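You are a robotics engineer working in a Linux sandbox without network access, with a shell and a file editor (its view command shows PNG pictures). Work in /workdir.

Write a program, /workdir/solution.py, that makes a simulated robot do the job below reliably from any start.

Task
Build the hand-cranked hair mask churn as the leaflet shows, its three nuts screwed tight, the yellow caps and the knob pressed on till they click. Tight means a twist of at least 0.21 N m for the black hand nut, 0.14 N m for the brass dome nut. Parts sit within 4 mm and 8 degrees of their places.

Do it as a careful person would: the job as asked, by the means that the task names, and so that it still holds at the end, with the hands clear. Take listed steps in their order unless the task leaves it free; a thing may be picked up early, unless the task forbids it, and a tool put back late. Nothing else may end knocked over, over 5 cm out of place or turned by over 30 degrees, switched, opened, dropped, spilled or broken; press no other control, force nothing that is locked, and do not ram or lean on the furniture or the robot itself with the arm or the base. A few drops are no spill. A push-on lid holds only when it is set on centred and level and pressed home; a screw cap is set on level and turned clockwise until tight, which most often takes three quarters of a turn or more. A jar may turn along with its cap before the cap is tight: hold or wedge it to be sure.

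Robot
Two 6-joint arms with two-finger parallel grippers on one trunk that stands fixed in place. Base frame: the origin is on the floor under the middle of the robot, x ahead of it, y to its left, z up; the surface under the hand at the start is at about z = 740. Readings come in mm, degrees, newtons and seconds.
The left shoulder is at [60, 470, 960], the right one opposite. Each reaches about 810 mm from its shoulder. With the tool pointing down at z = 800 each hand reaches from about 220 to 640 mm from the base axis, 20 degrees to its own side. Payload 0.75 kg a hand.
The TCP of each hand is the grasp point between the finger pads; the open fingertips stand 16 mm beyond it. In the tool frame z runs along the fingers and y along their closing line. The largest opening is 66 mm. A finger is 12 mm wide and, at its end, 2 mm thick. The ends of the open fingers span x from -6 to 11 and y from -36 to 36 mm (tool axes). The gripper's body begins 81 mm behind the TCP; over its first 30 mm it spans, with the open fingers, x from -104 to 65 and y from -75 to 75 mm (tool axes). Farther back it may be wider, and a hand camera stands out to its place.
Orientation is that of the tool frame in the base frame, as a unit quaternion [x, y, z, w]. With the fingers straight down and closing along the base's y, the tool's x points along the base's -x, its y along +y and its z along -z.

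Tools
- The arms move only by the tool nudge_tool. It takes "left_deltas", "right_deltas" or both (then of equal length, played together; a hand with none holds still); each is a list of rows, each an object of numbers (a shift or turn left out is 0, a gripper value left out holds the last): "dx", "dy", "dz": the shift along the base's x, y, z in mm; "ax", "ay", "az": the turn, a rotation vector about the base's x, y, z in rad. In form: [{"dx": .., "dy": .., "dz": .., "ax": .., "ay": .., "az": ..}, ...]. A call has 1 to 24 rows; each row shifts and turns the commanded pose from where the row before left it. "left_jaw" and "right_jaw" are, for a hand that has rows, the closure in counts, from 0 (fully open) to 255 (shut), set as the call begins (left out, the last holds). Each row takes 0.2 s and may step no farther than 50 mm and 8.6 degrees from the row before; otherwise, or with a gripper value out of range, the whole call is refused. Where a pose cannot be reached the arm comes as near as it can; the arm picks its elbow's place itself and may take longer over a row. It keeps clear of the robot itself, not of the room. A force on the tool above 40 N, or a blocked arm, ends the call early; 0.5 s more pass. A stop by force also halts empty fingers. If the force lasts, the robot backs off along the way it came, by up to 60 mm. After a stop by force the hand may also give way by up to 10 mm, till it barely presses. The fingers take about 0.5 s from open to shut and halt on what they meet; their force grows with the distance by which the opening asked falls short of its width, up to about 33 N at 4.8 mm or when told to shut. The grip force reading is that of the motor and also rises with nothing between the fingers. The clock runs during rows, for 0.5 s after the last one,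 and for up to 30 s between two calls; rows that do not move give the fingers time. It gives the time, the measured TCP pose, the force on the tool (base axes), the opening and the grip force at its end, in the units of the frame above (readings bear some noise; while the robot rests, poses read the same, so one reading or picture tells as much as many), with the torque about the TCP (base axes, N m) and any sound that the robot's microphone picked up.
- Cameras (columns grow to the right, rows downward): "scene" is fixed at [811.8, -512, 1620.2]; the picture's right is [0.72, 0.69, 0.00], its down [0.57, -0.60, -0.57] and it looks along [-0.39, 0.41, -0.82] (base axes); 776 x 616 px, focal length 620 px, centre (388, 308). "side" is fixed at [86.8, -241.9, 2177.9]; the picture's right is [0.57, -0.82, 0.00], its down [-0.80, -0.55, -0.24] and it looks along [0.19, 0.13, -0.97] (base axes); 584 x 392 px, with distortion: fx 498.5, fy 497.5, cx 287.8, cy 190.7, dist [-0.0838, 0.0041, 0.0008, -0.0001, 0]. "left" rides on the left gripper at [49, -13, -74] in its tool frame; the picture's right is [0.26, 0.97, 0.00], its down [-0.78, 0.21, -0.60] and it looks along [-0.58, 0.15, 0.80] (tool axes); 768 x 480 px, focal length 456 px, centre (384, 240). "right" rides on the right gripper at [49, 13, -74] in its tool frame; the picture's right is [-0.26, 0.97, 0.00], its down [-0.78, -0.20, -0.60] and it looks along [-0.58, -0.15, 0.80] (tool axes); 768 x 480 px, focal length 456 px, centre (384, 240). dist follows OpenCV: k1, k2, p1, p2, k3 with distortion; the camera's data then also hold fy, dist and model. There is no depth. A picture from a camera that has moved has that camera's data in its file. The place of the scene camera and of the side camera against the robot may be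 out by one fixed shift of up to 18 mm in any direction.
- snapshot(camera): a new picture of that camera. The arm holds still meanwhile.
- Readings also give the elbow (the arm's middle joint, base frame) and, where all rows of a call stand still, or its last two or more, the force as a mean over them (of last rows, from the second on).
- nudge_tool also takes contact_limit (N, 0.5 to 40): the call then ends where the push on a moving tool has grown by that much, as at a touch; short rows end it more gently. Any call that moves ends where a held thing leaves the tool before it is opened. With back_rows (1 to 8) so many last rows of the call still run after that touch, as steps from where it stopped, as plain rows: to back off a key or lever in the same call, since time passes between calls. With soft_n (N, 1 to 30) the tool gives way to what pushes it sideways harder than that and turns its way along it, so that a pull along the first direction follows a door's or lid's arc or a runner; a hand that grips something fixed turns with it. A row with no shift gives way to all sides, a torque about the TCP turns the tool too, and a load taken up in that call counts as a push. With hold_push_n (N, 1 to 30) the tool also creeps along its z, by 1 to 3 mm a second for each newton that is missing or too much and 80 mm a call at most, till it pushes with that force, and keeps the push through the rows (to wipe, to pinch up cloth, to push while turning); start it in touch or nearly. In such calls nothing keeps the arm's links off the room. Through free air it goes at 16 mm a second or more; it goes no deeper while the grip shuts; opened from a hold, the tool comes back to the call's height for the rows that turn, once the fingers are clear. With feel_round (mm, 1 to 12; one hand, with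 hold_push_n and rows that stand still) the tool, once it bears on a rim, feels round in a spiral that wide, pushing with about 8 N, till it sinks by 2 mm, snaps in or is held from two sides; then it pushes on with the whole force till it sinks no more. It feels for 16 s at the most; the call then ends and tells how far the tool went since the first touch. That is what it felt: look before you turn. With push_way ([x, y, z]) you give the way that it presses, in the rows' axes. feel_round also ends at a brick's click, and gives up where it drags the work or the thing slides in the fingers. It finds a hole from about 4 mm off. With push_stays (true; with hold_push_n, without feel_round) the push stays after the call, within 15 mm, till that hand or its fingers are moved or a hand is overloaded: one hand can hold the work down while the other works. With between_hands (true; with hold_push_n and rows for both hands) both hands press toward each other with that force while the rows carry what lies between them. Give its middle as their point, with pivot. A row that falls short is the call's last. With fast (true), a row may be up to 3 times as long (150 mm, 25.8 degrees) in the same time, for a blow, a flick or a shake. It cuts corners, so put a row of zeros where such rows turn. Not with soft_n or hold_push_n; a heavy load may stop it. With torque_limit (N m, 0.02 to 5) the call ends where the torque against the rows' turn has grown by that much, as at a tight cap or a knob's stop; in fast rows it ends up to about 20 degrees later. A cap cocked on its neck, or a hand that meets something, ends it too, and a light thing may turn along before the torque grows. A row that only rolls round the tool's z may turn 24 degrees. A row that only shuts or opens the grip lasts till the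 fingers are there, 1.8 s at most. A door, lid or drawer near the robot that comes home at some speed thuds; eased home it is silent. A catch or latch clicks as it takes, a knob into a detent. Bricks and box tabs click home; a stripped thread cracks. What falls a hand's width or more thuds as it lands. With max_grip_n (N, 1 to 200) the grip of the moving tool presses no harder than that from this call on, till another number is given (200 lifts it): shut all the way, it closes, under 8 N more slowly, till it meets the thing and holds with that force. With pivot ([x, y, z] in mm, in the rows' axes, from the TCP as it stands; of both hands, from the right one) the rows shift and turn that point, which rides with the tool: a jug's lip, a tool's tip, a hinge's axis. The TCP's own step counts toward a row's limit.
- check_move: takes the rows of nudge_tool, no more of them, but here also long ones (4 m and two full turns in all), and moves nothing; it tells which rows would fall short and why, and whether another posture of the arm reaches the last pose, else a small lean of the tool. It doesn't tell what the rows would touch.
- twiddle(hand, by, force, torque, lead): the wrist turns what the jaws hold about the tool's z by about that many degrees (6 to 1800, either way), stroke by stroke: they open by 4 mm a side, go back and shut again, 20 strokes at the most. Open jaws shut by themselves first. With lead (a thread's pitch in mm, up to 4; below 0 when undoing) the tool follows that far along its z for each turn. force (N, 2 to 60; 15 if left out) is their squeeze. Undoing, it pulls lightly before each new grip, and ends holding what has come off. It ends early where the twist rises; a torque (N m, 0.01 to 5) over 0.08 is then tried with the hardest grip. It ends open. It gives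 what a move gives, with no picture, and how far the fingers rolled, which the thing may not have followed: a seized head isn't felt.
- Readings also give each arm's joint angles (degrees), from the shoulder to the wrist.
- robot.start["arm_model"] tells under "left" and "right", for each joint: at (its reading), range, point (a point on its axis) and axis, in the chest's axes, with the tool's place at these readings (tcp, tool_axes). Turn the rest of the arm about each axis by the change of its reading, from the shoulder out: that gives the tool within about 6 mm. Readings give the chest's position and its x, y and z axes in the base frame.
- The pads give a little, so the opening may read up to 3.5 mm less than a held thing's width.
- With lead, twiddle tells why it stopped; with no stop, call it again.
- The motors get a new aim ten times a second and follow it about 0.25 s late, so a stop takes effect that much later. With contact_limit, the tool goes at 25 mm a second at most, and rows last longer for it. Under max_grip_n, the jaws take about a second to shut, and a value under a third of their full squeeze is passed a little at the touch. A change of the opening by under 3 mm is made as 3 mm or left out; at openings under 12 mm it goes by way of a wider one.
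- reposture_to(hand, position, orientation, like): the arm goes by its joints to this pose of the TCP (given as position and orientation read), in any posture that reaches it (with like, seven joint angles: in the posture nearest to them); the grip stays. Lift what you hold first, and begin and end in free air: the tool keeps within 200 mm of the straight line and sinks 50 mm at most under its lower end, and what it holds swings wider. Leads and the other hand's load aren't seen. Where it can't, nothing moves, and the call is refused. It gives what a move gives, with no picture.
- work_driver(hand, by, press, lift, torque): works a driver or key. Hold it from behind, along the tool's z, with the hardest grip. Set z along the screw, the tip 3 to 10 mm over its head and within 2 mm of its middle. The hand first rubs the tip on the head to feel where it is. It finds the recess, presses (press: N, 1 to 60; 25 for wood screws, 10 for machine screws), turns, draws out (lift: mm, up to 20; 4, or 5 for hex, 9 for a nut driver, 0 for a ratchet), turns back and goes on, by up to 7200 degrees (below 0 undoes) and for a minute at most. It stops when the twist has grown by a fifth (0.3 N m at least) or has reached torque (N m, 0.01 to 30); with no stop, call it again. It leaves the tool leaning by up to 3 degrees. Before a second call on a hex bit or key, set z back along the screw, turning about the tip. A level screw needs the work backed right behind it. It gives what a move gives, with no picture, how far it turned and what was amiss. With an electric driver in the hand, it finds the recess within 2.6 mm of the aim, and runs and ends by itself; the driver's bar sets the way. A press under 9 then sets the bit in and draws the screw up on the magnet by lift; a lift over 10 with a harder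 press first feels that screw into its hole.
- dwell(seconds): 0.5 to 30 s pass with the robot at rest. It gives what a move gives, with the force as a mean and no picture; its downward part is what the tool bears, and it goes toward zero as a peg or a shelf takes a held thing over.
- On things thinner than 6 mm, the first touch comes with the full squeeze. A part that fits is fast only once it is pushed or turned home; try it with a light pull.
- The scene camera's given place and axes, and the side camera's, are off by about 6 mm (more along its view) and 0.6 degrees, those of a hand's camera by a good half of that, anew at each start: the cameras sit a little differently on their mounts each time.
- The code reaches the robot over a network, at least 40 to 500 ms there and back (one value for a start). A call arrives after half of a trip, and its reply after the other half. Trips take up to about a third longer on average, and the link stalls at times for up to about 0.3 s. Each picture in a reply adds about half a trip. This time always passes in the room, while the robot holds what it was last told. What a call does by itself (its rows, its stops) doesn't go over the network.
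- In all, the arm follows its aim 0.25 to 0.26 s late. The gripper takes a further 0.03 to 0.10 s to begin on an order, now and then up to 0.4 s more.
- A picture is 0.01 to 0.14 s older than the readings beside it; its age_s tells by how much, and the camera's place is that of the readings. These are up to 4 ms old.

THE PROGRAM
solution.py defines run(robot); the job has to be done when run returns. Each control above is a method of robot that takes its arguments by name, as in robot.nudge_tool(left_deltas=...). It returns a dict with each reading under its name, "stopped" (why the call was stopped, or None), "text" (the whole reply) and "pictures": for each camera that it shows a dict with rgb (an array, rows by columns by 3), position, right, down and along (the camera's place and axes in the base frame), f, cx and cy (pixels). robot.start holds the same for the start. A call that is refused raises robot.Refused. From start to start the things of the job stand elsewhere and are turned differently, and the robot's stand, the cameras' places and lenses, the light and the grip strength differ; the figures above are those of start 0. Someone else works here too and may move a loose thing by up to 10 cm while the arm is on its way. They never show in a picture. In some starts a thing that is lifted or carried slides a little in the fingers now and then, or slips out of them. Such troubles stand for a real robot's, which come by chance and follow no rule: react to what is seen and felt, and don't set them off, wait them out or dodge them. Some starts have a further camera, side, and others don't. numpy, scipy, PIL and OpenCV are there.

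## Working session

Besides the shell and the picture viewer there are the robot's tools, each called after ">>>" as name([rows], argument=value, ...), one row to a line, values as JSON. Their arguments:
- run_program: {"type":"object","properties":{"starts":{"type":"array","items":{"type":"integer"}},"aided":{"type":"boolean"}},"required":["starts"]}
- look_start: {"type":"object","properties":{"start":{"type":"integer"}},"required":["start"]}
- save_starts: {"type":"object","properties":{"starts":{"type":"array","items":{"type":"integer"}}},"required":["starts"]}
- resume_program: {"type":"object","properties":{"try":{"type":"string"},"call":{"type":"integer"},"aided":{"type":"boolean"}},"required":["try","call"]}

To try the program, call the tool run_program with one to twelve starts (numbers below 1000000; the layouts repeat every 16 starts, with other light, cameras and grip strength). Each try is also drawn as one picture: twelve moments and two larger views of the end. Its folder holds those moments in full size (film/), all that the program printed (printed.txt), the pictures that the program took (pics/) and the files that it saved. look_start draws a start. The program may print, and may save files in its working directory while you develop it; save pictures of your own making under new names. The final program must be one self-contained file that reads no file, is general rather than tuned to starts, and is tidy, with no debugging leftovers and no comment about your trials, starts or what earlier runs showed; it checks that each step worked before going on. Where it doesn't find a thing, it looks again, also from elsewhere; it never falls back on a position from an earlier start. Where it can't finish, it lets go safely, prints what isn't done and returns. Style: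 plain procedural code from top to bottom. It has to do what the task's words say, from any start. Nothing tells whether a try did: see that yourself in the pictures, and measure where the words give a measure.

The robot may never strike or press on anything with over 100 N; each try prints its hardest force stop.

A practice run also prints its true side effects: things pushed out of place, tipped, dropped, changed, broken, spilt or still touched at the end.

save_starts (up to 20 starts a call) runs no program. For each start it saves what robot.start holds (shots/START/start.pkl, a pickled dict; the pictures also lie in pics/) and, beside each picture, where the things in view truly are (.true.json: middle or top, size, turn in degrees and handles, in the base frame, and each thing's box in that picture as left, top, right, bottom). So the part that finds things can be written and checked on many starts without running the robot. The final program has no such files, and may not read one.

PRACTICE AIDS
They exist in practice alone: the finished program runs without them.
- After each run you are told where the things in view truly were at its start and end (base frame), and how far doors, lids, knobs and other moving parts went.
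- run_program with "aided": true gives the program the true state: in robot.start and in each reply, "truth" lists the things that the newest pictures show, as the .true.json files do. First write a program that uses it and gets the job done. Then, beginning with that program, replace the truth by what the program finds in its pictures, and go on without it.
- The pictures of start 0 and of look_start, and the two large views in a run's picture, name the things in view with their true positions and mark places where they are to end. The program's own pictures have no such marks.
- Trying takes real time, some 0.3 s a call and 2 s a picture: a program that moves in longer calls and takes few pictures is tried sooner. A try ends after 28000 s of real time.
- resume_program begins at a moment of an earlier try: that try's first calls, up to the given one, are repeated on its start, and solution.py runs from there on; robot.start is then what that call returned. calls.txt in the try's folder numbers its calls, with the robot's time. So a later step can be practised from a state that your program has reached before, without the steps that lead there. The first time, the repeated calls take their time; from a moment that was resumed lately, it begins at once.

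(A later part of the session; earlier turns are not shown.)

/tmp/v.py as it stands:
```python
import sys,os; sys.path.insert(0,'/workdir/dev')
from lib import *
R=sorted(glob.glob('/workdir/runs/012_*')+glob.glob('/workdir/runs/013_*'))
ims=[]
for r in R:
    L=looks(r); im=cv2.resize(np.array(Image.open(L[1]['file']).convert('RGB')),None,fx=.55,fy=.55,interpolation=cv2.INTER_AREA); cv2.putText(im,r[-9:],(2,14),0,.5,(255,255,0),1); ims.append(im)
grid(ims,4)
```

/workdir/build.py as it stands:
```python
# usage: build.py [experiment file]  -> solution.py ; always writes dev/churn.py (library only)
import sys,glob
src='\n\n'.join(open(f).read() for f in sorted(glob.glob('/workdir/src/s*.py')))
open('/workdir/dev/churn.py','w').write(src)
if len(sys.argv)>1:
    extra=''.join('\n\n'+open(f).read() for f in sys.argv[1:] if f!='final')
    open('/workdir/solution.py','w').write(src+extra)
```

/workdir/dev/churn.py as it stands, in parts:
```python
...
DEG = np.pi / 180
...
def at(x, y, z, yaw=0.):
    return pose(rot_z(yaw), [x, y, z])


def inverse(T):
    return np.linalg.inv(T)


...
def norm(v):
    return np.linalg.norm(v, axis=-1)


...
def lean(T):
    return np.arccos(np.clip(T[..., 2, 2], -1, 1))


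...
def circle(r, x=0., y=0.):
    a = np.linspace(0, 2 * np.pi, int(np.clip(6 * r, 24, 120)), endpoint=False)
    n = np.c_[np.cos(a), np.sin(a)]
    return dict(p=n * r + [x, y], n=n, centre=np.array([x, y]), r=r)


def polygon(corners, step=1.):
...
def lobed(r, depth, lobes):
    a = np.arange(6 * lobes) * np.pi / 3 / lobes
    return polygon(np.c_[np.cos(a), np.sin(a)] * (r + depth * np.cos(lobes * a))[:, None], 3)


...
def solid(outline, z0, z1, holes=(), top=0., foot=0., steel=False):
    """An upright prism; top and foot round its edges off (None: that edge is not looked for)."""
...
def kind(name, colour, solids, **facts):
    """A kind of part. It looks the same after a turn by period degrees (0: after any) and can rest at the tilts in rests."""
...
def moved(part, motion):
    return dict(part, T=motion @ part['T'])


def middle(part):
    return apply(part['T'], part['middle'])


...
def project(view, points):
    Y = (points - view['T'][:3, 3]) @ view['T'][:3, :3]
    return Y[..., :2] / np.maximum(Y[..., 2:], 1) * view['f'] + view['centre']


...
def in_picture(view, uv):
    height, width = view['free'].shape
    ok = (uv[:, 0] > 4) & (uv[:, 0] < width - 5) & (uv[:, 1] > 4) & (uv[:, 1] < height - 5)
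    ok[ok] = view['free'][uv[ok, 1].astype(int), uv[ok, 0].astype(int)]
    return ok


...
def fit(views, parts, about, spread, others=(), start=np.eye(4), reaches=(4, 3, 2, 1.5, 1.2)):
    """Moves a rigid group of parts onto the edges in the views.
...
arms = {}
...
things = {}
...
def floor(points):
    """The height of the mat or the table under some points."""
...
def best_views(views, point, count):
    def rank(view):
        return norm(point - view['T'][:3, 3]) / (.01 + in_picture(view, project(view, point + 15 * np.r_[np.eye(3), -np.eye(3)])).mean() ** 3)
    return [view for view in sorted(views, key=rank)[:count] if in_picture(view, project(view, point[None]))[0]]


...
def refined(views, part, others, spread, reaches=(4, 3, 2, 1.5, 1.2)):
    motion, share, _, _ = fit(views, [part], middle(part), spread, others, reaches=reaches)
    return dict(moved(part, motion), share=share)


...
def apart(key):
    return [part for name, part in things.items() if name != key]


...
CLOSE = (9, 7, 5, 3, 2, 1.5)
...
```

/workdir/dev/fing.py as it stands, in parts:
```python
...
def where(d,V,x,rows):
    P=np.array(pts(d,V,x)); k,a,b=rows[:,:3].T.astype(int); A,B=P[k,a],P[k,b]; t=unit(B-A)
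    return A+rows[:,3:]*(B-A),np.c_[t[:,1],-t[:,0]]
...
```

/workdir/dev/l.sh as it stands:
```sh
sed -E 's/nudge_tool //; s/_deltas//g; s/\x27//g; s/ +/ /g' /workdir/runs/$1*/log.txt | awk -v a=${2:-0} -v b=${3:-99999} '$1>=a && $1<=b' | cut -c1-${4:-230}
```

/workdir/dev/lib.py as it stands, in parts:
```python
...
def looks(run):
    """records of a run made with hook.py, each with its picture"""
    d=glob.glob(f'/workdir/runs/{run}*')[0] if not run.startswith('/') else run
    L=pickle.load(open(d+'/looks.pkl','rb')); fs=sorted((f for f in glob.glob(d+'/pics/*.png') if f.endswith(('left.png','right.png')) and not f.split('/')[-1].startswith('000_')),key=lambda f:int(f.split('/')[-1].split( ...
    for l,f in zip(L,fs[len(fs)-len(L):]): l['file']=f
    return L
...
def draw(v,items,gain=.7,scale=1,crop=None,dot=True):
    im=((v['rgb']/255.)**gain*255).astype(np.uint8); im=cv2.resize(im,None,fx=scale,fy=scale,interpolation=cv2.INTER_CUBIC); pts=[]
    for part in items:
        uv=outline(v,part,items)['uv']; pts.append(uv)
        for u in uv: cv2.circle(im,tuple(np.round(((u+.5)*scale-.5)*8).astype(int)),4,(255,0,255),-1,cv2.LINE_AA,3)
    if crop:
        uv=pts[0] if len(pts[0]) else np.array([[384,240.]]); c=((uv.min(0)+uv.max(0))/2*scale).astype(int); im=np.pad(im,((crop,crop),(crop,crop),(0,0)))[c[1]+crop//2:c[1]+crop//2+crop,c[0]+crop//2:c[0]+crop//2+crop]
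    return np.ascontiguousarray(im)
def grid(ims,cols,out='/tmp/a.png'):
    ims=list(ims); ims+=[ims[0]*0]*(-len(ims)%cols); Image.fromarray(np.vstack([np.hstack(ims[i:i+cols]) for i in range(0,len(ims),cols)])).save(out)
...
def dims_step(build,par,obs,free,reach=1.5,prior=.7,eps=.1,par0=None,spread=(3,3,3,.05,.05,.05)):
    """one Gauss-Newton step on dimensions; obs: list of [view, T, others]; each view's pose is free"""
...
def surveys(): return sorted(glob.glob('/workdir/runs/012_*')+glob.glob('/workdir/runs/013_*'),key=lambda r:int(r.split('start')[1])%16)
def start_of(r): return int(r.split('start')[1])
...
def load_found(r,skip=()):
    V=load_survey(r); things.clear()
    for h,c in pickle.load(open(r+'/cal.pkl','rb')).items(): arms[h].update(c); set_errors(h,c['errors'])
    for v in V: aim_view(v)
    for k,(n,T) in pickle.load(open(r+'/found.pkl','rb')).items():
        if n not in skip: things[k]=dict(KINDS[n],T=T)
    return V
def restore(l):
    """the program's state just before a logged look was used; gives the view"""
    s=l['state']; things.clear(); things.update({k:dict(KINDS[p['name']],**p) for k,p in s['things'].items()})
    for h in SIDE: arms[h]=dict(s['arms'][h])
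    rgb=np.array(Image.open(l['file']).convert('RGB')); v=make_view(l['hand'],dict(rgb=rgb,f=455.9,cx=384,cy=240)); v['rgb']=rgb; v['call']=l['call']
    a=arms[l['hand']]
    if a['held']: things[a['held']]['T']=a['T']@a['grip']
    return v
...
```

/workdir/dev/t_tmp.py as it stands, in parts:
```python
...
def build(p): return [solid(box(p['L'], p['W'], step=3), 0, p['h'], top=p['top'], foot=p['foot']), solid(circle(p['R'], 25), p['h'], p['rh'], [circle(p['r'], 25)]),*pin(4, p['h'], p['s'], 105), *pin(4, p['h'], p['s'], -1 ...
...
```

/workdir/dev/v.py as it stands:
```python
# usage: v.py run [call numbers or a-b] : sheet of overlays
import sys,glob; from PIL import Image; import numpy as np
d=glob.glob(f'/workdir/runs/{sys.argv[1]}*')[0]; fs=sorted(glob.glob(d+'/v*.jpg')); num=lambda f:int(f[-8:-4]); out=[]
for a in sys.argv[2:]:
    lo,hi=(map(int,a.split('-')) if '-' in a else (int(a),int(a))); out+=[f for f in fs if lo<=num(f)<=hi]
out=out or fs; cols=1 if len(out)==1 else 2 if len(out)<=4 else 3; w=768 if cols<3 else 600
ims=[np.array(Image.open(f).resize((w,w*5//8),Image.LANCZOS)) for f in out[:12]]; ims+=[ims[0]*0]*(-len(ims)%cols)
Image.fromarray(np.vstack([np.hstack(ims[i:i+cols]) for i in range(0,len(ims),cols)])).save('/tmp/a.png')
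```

```bash
cd /workdir; sh dev/l.sh 026_start2 385 2000 210 | head -120; python3 dev/v.py 026_start2 359 369 375 381 387 393 399 405 411 417 423 429
```

```text
385 {right: 1, right_jaw: 112} t=807 r p=[ 455.6 -123.5 886.7] F=[-3.9 -2.1 0.9] w=37.5 g=0.1 
386 {right: 14} t=811 r p=[ 455.5 -125.6 883.9] F=[-5.6 -5.7 -0.7] w=37.5 g=0.0 
386 roll -300 [-0.4 0. 0.5 0.7 -0.3] M [0.14, -0.06, -0.03] tilt 0.2
387 churn 0.4 [0. 0. 0.] [0. 0. 0.] z 0.3
387 part nut 2 True 0.68 [-1.5 1.6 0.1] [ 0.3 0.1 -8.5] at [-103.1 0.1 116. ] tool [-0. -1.5 20.1]
388 {right: 2} t=813 r p=[ 456.1 -125.7 882.5] F=[-6.1 -5.6 -0.3] w=37.5 g=0.0 
389 {right: 1, right_jaw: 255} t=814 r p=[ 455.3 -124.6 882.5] F=[-2.8 -2. 0.9] w=28.3 g=33.3 
390 {right: 14, torque_limit: 0.3} t=818 r p=[ 455.5 -124.3 881.3] F=[0.5 0.6 4.3] w=28.0 g=33.5 
390 roll 299 [-0. 0.5 -0.7 0.2 0.7] M [-0.04, 0.31, 0.03] tilt 1.2
391 {right: 1, right_jaw: 112} t=819 r p=[ 455.6 -124.3 881.2] F=[-1.7 -0.2 0.9] w=37.0 g=0.2 
392 {right: 14} t=823 r p=[ 456.4 -124.1 878.4] F=[3.4 2.9 1. ] w=37.0 g=0.1 
392 roll -299 [ 0. 0.1 0.4 -0.2 -0.8] M [-0.1, 0.07, 0.04] tilt 0.9
393 churn 0.41 [0. 0. 0.] [0. 0. 0.] z 0.3
393 part nut 2 True 0.69 [0.4 0.2 0.5] [0.3 0.2 2.5] at [-102.9 -0.3 115.3] tool [-0.4 0.6 15.4]
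394 {right: 2} t=825 r p=[ 457.5 -123.3 882.8] F=[6.6 6.6 0. ] w=37.0 g=0.0 
395 {right: 1, right_jaw: 255} t=826 r p=[ 457.1 -124.5 883. ] F=[ 6.6 8.1 -0.1] w=28.6 g=33.5 
396 {right: 14, torque_limit: 0.3} t=830 r p=[ 453.6 -123.2 882. ] F=[ 1.2 1.9 -3.8] w=28.6 g=32.8 
396 roll 299 [ 0.4 -0.1 0.4 0.1 0. ] M [-0.12, -0.2, -0.01] tilt 0.4
397 {right: 1, right_jaw: 112} t=831 r p=[ 456.4 -125.6 884.8] F=[-1.1 -0.2 -2.2] w=36.7 g=0.1 
398 {right: 14} t=834 r p=[ 455.7 -125. 884. ] F=[ 0.8 0.7 -2.3] w=36.7 g=0.1 
398 roll -299 [ 0.2 -0.1 0.4 -0.1 -0.4] M [0.03, -0.05, 0.01] tilt 0.5
399 churn 0.63 [ 0.2 -0.7 -0.3] [-0. -0. -0.2] z -0.0
399 part nut 2 True 0.53 [-1.5 -0.9 1.7] [ 0. -0. 3.] at [-103.2 0.9 116. ] tool [ 0.5 -0.2 20.4]
400 {right: 2} t=836 r p=[ 455.5 -125.7 885.1] F=[-2. -2.4 0.9] w=36.7 g=0.1 
401 {right: 1, right_jaw: 255} t=838 r p=[ 455.4 -125.2 885. ] F=[2.1 2.4 5.9] w=27.4 g=33.6 
402 {right: 14, torque_limit: 0.3} t=841 r p=[ 453.4 -123.2 884.1] F=[-0.9 0.3 0.2] w=27.4 g=32.9 
402 roll 299 [ 0.3 -0.2 0.5 -0. -0.5] M [0.13, 0.05, 0.02] tilt 0.5
403 {right: 1, right_jaw: 112} t=842 r p=[ 454.3 -126.6 884. ] F=[-5.3 -4.5 -0.4] w=37.5 g=0.0 
404 {right: 14} t=846 r p=[ 454.5 -127.3 882.9] F=[-1.8 -2.1 0. ] w=37.5 g=0.0 
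404 roll -299 [ 0. 0.1 -0. -0.2 0.1] M [-0.11, 0.06, 0.02] tilt 0.3
405 churn 0.7 [ 0.2 -0.1 0.1] [-0. -0. -0.1] z 0.1
405 part nut 2 True 0.49 [-0.2 -0.2 -0.1] [0. 0.1 0.3] at [-103.3 1.2 114.6] tool [-0.2 2. 20.7]
406 {right: 2} t=848 r p=[ 454.7 -127.4 881.2] F=[-5.3 -3.9 0.9] w=37.5 g=0.0 
407 {right: 1, right_jaw: 255} t=849 r p=[ 454.8 -125.6 881.4] F=[-5.4 -5.1 2. ] w=28.3 g=32.8 
408 {right: 14, torque_limit: 0.3} t=853 r p=[ 453.9 -124.5 879.9] F=[-0.5 -1.1 1.2] w=28.3 g=33.3 
408 roll 299 [ 0.1 0.3 -0.2 0.3 0.2] M [0.06, 0.27, 0.0] tilt 0.3
409 {right: 1, right_jaw: 112} t=854 r p=[ 455. -123.6 879.8] F=[2.6 2.3 1.3] w=37.2 g=0.0 
410 {right: 14} t=858 r p=[ 455.7 -124.3 879.2] F=[2.5 2.2 0.8] w=37.2 g=0.2 
410 roll -299 [ 0. -0. 0.1 -0.3 -0.2] M [-0.15, 0.02, 0.0] tilt 0.2
411 churn 0.66 [ 0.6 -0.1 0.4] [ 0. -0. 0.] z 0.4
411 part nut 2 True 0.44 [0.8 0.1 0.8] [-0. 0. 2.1] at [-103.1 0.9 113.8] tool [-0.5 -1.1 17.8]
412 {right: 2} t=860 r p=[ 455.6 -125.5 882.5] F=[ 0.2 1.7 -3.1] w=37.2 g=0.0 
413 {right: 1, right_jaw: 255} t=861 r p=[ 455.5 -125.2 882.8] F=[ 1. 1.6 -2.1] w=28.6 g=33.5 
414 {right: 14, torque_limit: 0.3} t=865 r p=[ 449.8 -121.4 882.1] F=[4. 3.5 2.3] w=27.2 g=33.0 stopped in row 14 (right hand): the torque grew by the amount asked; the commanded pose is now the measured one st
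414 roll 297 [ 0.7 -0.1 0.4 0.3 -0. ] M [-0.07, 0.28, -0.14] tilt 0.4
415 {right: 1, right_jaw: 112} t=867 r p=[ 449.5 -121.7 882.1] F=[-3.2 -2.5 -0.3] w=37.2 g=0.2 
416 {right: 13} t=870 r p=[ 445.9 -117.2 883.5] F=[0.4 1.1 1.2] w=37.2 g=0.1 
416 roll -296 [ 0.6 -0.3 0.3 -0. -0.4] M [-0.17, 0.04, -0.01] tilt 0.4
417 churn 0.18 [0. 0. 0.] [0. 0. 0.] z 0.4
417 part nut 2 False 0.44 [0. 0. 0.] [0. 0. 0.] at [-103.1 0.9 112.5] tool [-9.2 -8.7 23.2]
417 TROUBLE the nut 2 is not tight
```

View /tmp/a.png

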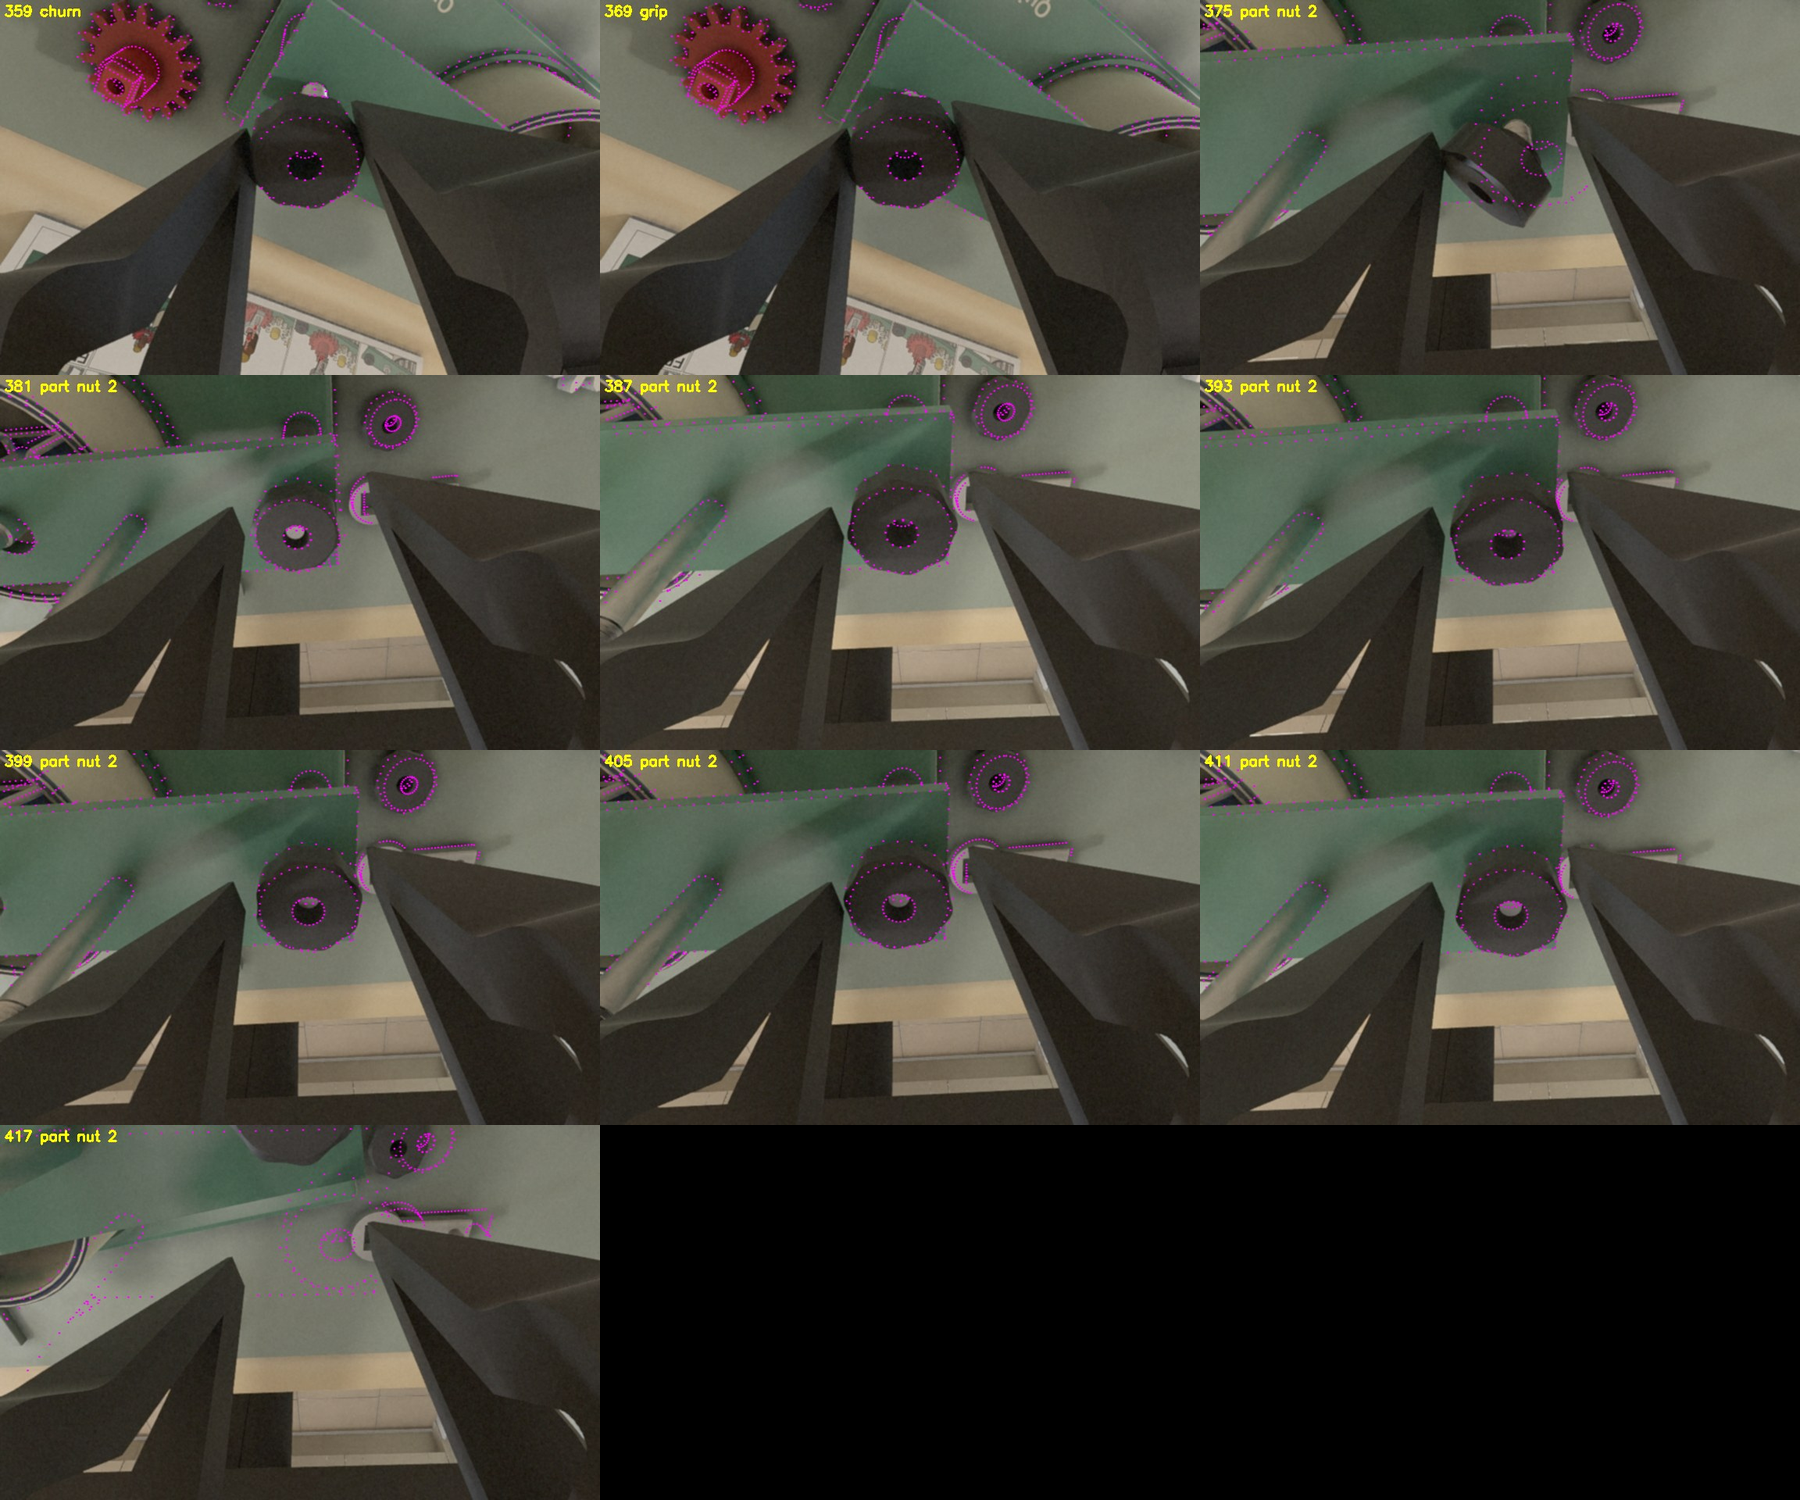

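```bash
cd /workdir; export OMP_NUM_THREADS=1; python3 build.py; cat > dev/d_nut.py <<'E'
from lib import *
ims=[]
for r in surveys()[:8]:
    V=load_found(r)
    for key in ('nut','nut 2','dome nut','cap','cap 2'):
        if key not in things: continue
        p=things[key]
        if lean(p['T'])>3*DEG: continue
        vs=best_views(V,middle(p),6); res=[]
        for lift in (0,2,4):
            q=refined(vs,moved(p,at(0,0,lift)),apart(key),[2,2,3,.002,.002,.2],(3,2,1.5,1.2,1.2))
            res.append((round(q['share'],2),round(q['T'][2,3]-float(floor(q['T'][:3,3])),1)))
        print(start_of(r),key,res)
        if 'nut' in key and key!='dome nut':
            v=max(V,key=lambda v:in_picture(v,project(v,middle(p)[None]))[0]*(norm((v['T'][:3,3]-middle(p))[:2])/norm(v['T'][:3,3]-middle(p))**1.6))
            uv=project(v,middle(p)).astype(int); im=((v['rgb']/255.)**.5*255).astype(np.uint8); im=np.pad(im,((40,40),(40,40),(0,0)))[uv[1]+8:uv[1]+72,uv[0]+8:uv[0]+72]; ims.append(cv2.resize(im,None,fx=4,fy=4,interpolation=cv2.INTER_CUBIC))
grid(ims[:15],5)
E
cd dev; python3 d_nut.py
```

```text
96 nut [(np.float64(0.62), np.float64(1.3)), (np.float64(0.62), np.float64(1.3)), (np.float64(0.62), np.float64(1.3))]
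96 cap [(np.float64(0.73), np.float64(0.1)), (np.float64(0.73), np.float64(0.2)), (np.float64(0.72), np.float64(1.0))]
96 cap 2 [(np.float64(0.77), np.float64(-1.1)), (np.float64(0.77), np.float64(-1.1)), (np.float64(0.74), np.float64(1.2))]
97 nut [(np.float64(0.65), np.float64(1.5)), (np.float64(0.65), np.float64(1.5)), (np.float64(0.65), np.float64(1.5))]
97 nut 2 [(np.float64(0.63), np.float64(1.5)), (np.float64(0.63), np.float64(1.5)), (np.float64(0.63), np.float64(1.5))]
97 dome nut [(np.float64(0.77), np.float64(0.2)), (np.float64(0.76), np.float64(0.2)), (np.float64(0.76), np.float64(0.3))]
97 cap [(np.float64(0.84), np.float64(0.4)), (np.float64(0.84), np.float64(0.5)), (np.float64(0.84), np.float64(0.5))]
98 nut [(np.float64(0.71), np.float64(1.4)), (np.float64(0.71), np.float64(1.4)), (np.float64(0.71), np.float64(1.4))]
98 dome nut [(np.float64(0.71), np.float64(-1.4)), (np.float64(0.71), np.float64(-1.3)), (np.float64(0.71), np.float64(-1.3))]
98 cap [(np.float64(0.79), np.float64(-0.3)), (np.float64(0.79), np.float64(-0.3)), (np.float64(0.79), np.float64(-0.3))]
98 cap 2 [(np.float64(0.79), np.float64(-0.4)), (np.float64(0.8), np.float64(-0.3)), (np.float64(0.79), np.float64(-0.3))]
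99 nut 2 [(np.float64(0.66), np.float64(1.3)), (np.float64(0.66), np.float64(1.3)), (np.float64(0.66), np.float64(1.3))]
99 dome nut [(np.float64(0.7), np.float64(-1.5)), (np.float64(0.7), np.float64(-1.4)), (np.float64(0.71), np.float64(-1.4))]
100 nut [(np.float64(0.64), np.float64(1.7)), (np.float64(0.64), np.float64(1.7)), (np.float64(0.63), np.float64(1.7))]
100 nut 2 [(np.float64(0.59), np.float64(1.7)), (np.float64(0.59), np.float64(1.7)), (np.float64(0.59), np.float64(1.7))]
100 cap [(np.float64(0.7), np.float64(-1.0)), (np.float64(0.7), np.float64(-0.7)), (np.float64(0.71), np.float64(-0.0))]
1108 nut [(np.float64(0.62), np.float64(1.6)), (np.float64(0.62), np.float64(1.6)), (np.float64(0.63), np.float64(1.6))]
1108 cap [(np.float64(0.78), np.float64(-0.8)), (np.float64(0.78), np.float64(-0.8)), (np.float64(0.78), np.float64(-0.7))]
101 nut [(np.float64(0.68), np.float64(1.4)), (np.float64(0.68), np.float64(1.4)), (np.float64(0.68), np.float64(1.4))]
101 dome nut [(np.float64(0.77), np.float64(-1.3)), (np.float64(0.77), np.float64(-1.3)), (np.float64(0.75), np.float64(0.3))]
101 cap [(np.float64(0.77), np.float64(-0.1)), (np.float64(0.77), np.float64(0.1)), (np.float64(0.77), np.float64(0.1))]
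101 cap 2 [(np.float64(0.76), np.float64(-0.4)), (np.float64(0.76), np.float64(-0.3)), (np.float64(0.76), np.float64(-0.3))]
102 nut [(np.float64(0.63), np.float64(0.2)), (np.float64(0.63), np.float64(0.2)), (np.float64(0.63), np.float64(0.3))]
102 nut 2 [(np.float64(0.56), np.float64(0.2)), (np.float64(0.55), np.float64(1.5)), (np.float64(0.55), np.float64(1.7))]
102 cap 2 [(np.float64(0.69), np.float64(-1.7)), (np.float64(0.69), np.float64(-1.6)), (np.float64(0.69), np.float64(-1.5))]
```

View /tmp/a.png

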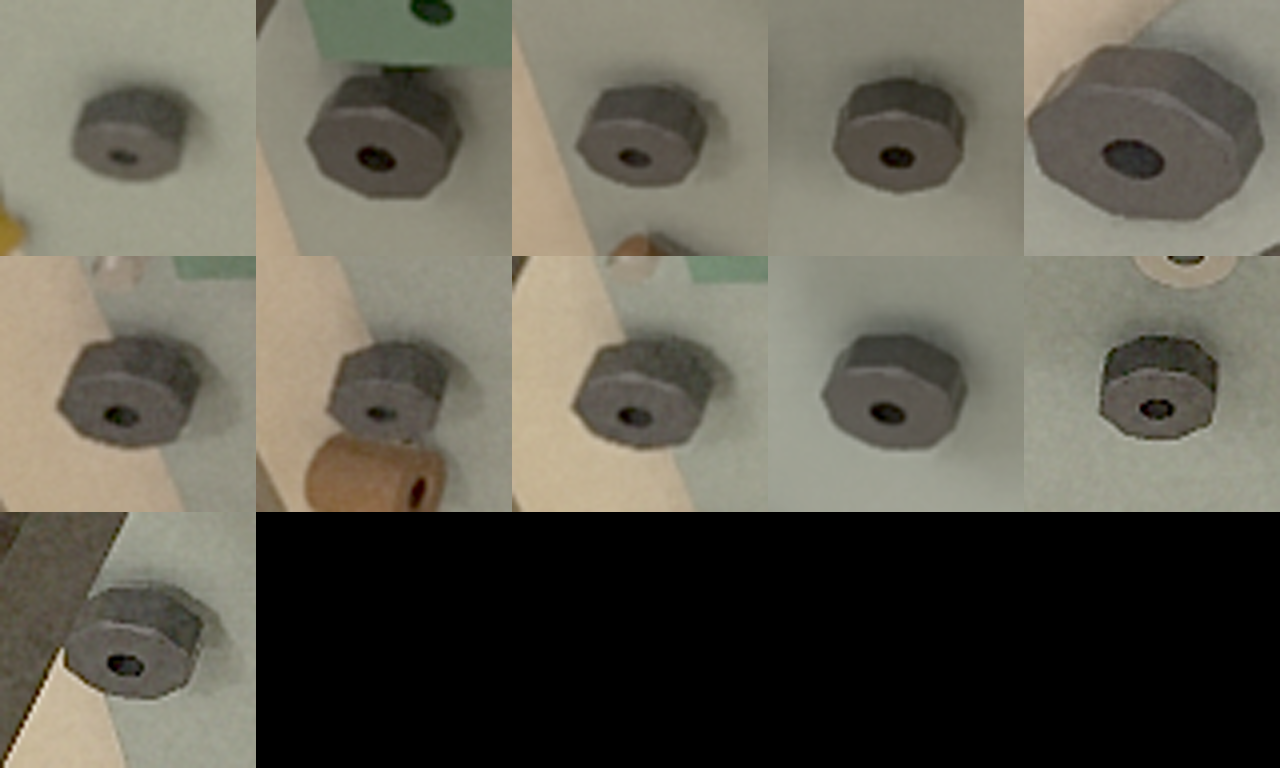

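```bash
cd /workdir; export OMP_NUM_THREADS=1; cat > dev/d_nut.py <<'E'
from lib import *
obs=[]; obs_d=[]
for r in surveys()[:12]:
    V=load_found(r)
    for key in ('nut','nut 2','dome nut'):
        if key not in things: continue
        p=things[key]
        if lean(p['T'])>3*DEG: continue
        vs=[{k:v[k] for k in ('image','f','centre','T','free')} for v in best_views(V,middle(p),5)]
        T=p['T'].copy(); T[2,3]=floor(T[:3,3])
        (obs_d if key=='dome nut' else obs).append([vs,T,apart(key)])
    del V
def score(build,par,obs):
    sh=kind('x','',build(par)); s=[]
    for o in obs:
        m,q,n,_=fit(o[0],[dict(sh,T=o[1])],o[1][:3,3],[2,2,.01,.001,.001,.2],o[2],reaches=(2.5,1.5,1.2)); s.append(q)
    return np.mean(s)
def descend(build,par,obs,steps):
    best=score(build,par,obs); print(par,round(best,3))
    for size in steps:
        for k in par:
            for sgn in (1,-1):
                moved_=False
                while True:
                    q={**par,k:round(par[k]+sgn*size*(1 if k[0]=='z' else .4),2)}; s=score(build,q,obs)
                    if s>best+.001: best,par,moved_=s,q,True
                    else: break
                if moved_: break
        print(par,round(best,3),flush=True)
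def nut(p):
    a=np.arange(16)*np.pi/8; o=polygon(np.c_[np.cos(a),np.sin(a)]*np.where(np.arange(16)%2,p['mid'],p['r'])[:,None],2)
    return [solid(circle(7.7),0,p['z0'],[circle(4.15)]),solid(o,p['z0'],p['z1'],[circle(p['hole'])],top=max(p['top'],0))]
descend(nut,dict(z1=17,z0=6,r=14.8,mid=13.8,hole=4.15,top=.4),obs[:12],(1,.5,.5))
def dome(p): return [solid(circle(p['r']),0,14,[circle(4.15)],top=None),solid(circle(p['r']),10,p['z1'],top=p['top'],foot=None)]
descend(dome,dict(z1=18,r=12,top=3),obs_d,(1,.5))
E
cd dev; time python3 d_nut.py
```

```text
{'z1': 17, 'z0': 6, 'r': 14.8, 'mid': 13.8, 'hole': 4.15, 'top': 0.4} 0.634
{'z1': 16, 'z0': 4, 'r': 14.8, 'mid': 13.8, 'hole': 3.75, 'top': 0.4} 0.768
{'z1': 16, 'z0': 4, 'r': 14.8, 'mid': 13.8, 'hole': 3.95, 'top': 0.6} 0.772
{'z1': 16, 'z0': 4, 'r': 14.8, 'mid': 13.8, 'hole': 3.95, 'top': 0.6} 0.772
{'z1': 18, 'r': 12, 'top': 3} 0.739
{'z1': 17, 'r': 11.6, 'top': 2.6} 0.903
{'z1': 17, 'r': 11.6, 'top': 2.6} 0.903
real	0m23.828s
user	0m23.127s
sys	0m0.565s
```

```bash
cd /workdir; export OMP_NUM_THREADS=1; cat > dev/d_nut2.py <<'E'
from lib import *
def nut(p):
    a=np.arange(16)*np.pi/8; o=polygon(np.c_[np.cos(a),np.sin(a)]*np.where(np.arange(16)%2,p['mid'],p['r'])[:,None],1.5)
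    return [solid(circle(7.7),0,p['z0'],[circle(4.15)]),solid(o,p['z0'],p['z1'],[circle(p['hole'])],top=max(p['top'],0))]
obs=[]
for run,calls in (('026_start2',(338,353)),('026_start1',None)):
    L=looks(run)
    for l in L:
        h=l['state']['arms'][l['hand']]['held']
        if h and 'nut' in h and (calls is None or l['call'] in calls):
            v=restore(l); a=arms[l['hand']]; v2=dict(v,T=a['mount']); obs.append([v2,a['grip'].copy(),l['call']])
print([o[2] for o in obs])
obs=obs[:3]
for par in (dict(z1=16,z0=4,r=14.8,mid=13.8,hole=3.95,top=.6),dict(z1=16,z0=4,r=15,mid=14,hole=4,top=.6),dict(z1=16,z0=4,r=15,mid=13.86,hole=4,top=0),dict(z1=16,z0=4,r=15,mid=14.3,hole=4,top=.6),dict(z1=16,z0=5,r=15,mid=14.3,hole=4,top=1),dict(z1=16,z0=4,r=15.3,mid=14.1,hole=4,top=.6)):
    sh=kind('x','',nut(par)); out=[]; ims=[]
    for v,G,c in obs:
        best=max((fit([v],[dict(sh,T=G@at(0,0,0,a*DEG))],np.array([3,0,10.]),[2,1,2,.02,.02,.2],reaches=CLOSE)+(a,) for a in (0,11,22,33)),key=lambda f:f[1])
        T=best[0]@G@at(0,0,0,best[4]*DEG); out.append(f"{best[1]:.2f} {T[:3,3]-G[:3,3]}"); ims.append(draw(v,[dict(sh,T=T)],.5,2,500))
    print(par,out)
    if par['r']==15 and par['mid']==14: grid(ims,3)
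E
cd dev; time python3 d_nut2.py
```

```text
[338, 353, 274, 279]
{'z1': 16, 'z0': 4, 'r': 14.8, 'mid': 13.8, 'hole': 3.95, 'top': 0.6} ['0.70 [ 0.71  0.03 -0.63]', '0.68 [ 0.31 -0.06 -0.26]', '0.63 [-0.66 -0.02  1.73]']
{'z1': 16, 'z0': 4, 'r': 15, 'mid': 14, 'hole': 4, 'top': 0.6} ['0.70 [ 0.18 -0.13  0.35]', '0.70 [-0.2  -0.16  0.58]', '0.62 [-1.   -0.04  2.39]']
{'z1': 16, 'z0': 4, 'r': 15, 'mid': 13.86, 'hole': 4, 'top': 0} ['0.72 [ 0.19 -0.1   0.42]', '0.66 [-0.14 -0.14  0.86]', '0.59 [-1.04 -0.08  2.76]']
{'z1': 16, 'z0': 4, 'r': 15, 'mid': 14.3, 'hole': 4, 'top': 0.6} ['0.65 [-0.13 -0.22  0.86]', '0.66 [-0.49 -0.23  1.07]', '0.50 [-0.45  0.01  1.88]']
{'z1': 16, 'z0': 5, 'r': 15, 'mid': 14.3, 'hole': 4, 'top': 1} ['0.62 [-0.01 -0.2   0.58]', '0.70 [ 0.24 -0.07  0.09]', '0.67 [-0.86 -0.05  2.1 ]']
{'z1': 16, 'z0': 4, 'r': 15.3, 'mid': 14.1, 'hole': 4, 'top': 0.6} ['0.69 [-0.3  -0.26  1.24]', '0.69 [-0.65 -0.25  1.38]', '0.53 [-0.51 -0.08  2.12]']
real	0m1.471s
user	0m1.430s
sys	0m0.057s
```

View /tmp/a.png

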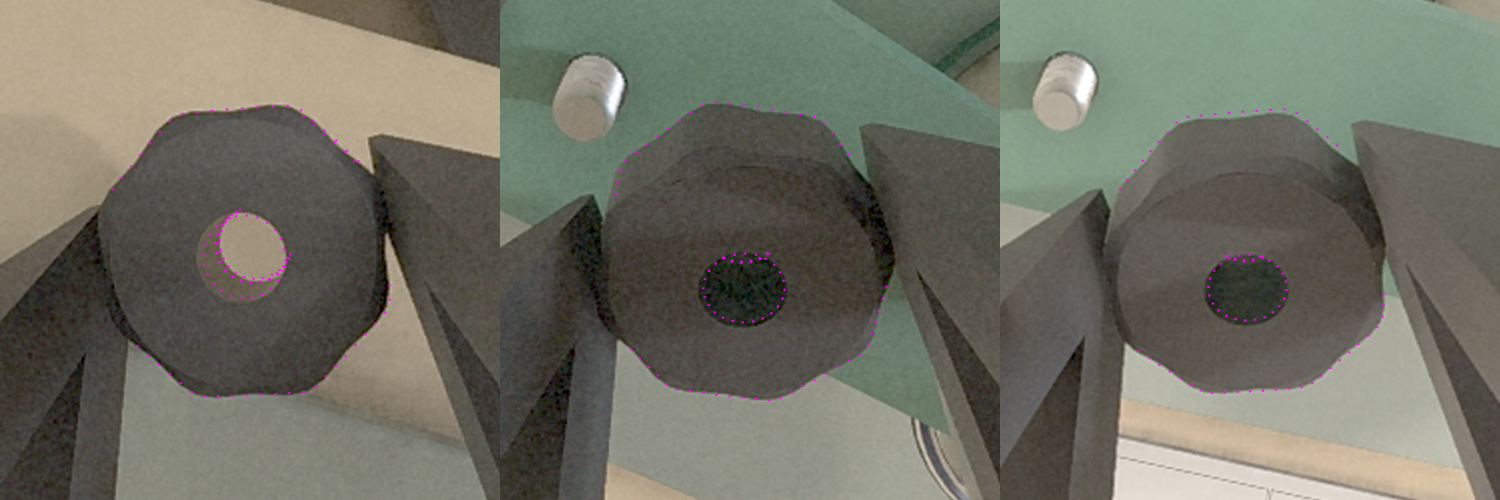

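```bash
cd /workdir; export OMP_NUM_THREADS=1; cat > dev/d_nut2.py <<'E'
from lib import *
def nut(p):
    return [solid(circle(7.7),0,p['z0'],[circle(p['hole'])]),solid(lobed(15-p['d'],p['d'],8),p['z0'],15.9,[circle(p['hole'])],top=p['top'],foot=p['foot']),solid(circle(p['face']),15.9,16,[circle(p['hole'])],foot=None)]
obs=[]; G0=[]
for run,calls in (('026_start2',(331,338,345,353,393,399,405,411)),('026_start1',(274,279))):
    L=looks(run)
    for l in L:
        if l['call'] not in calls: continue
        h=l['state']['arms'][l['hand']]['held']; v=restore(l); a=arms[l['hand']]
        if h: obs.append([dict(v,T=a['mount']),a['grip'].copy()])
        else: obs.append([v,things['nut 2']['T'].copy()])
        G0.append(obs[-1][1].copy())
par=dict(z0=4.5,d=.55,hole=4.25,top=1.2,foot=.5,face=13.2)
sh=kind('x','',nut(par))
for o in obs:
    v,G=o
    best=max((fit([v],[dict(sh,T=G@at(0,0,z,a*DEG))],G[:3,3],[2,2,2,.02,.02,.2],reaches=CLOSE)+(a,z) for a in (0,11,22,33) for z in (0,-3)),key=lambda f:f[1]); o[1]=best[0]@G@at(0,0,best[5],best[4]*DEG)
for it in range(8):
    q,sd=dims_step(nut,par,obs,list(par),spread=(3,3,3,.01,.01,.05)); print(par,q.round(2))
print(sd)
for o,G in zip(obs,G0): print((inverse(G)@o[1])[:3,3])
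sh=kind('x','',nut(par)); grid([draw(o[0],[dict(sh,T=o[1])],.5,2,360) for o in obs],5)
E
cd dev; time python3 d_nut2.py
```

```text
{'z0': 4.405, 'd': 0.527, 'hole': 4.271, 'top': 1.422, 'foot': 0.828, 'face': 13.156} [0.66 0.67 0.73 0.75 0.72 0.49 0.66 0.68 0.74 0.75]
{'z0': 4.325, 'd': 0.521, 'hole': 4.282, 'top': 1.521, 'foot': 0.991, 'face': 13.126} [0.66 0.68 0.74 0.77 0.73 0.49 0.67 0.68 0.76 0.77]
{'z0': 4.266, 'd': 0.519, 'hole': 4.287, 'top': 1.582, 'foot': 1.091, 'face': 13.104} [0.67 0.7  0.75 0.77 0.72 0.49 0.67 0.69 0.76 0.77]
{'z0': 4.222, 'd': 0.517, 'hole': 4.29, 'top': 1.621, 'foot': 1.153, 'face': 13.088} [0.68 0.7  0.76 0.78 0.72 0.51 0.67 0.68 0.76 0.77]
{'z0': 4.176, 'd': 0.515, 'hole': 4.292, 'top': 1.644, 'foot': 1.206, 'face': 13.082} [0.67 0.71 0.76 0.78 0.72 0.54 0.67 0.68 0.76 0.77]
{'z0': 4.147, 'd': 0.514, 'hole': 4.292, 'top': 1.66, 'foot': 1.234, 'face': 13.078} [0.68 0.71 0.76 0.78 0.72 0.55 0.67 0.68 0.76 0.77]
{'z0': 4.125, 'd': 0.513, 'hole': 4.291, 'top': 1.678, 'foot': 1.256, 'face': 13.073} [0.68 0.71 0.76 0.78 0.73 0.55 0.67 0.69 0.76 0.77]
{'z0': 4.121, 'd': 0.513, 'hole': 4.29, 'top': 1.695, 'foot': 1.262, 'face': 13.069} [0.68 0.71 0.76 0.78 0.73 0.55 0.68 0.68 0.76 0.77]
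{'z0': np.float64(0.2), 'd': np.float64(0.03), 'hole': np.float64(0.03), 'top': np.float64(0.15), 'foot': np.float64(0.29), 'face': np.float64(0.05)}
[-0.66  0.33  0.28]
[-0.13 -0.1  -0.18]
[ 0.07 -0.51  0.9 ]
[-0.31 -0.4   0.82]
[-1.    0.84 -2.86]
[-0.9   3.77 -2.86]
[ 2.    0.93 -4.25]
[ 1.   -0.96 -3.53]
[ 0.74  0.31 -1.56]
[ 1.33  0.38 -3.21]
real	0m3.379s
user	0m3.316s
sys	0m0.068s
```

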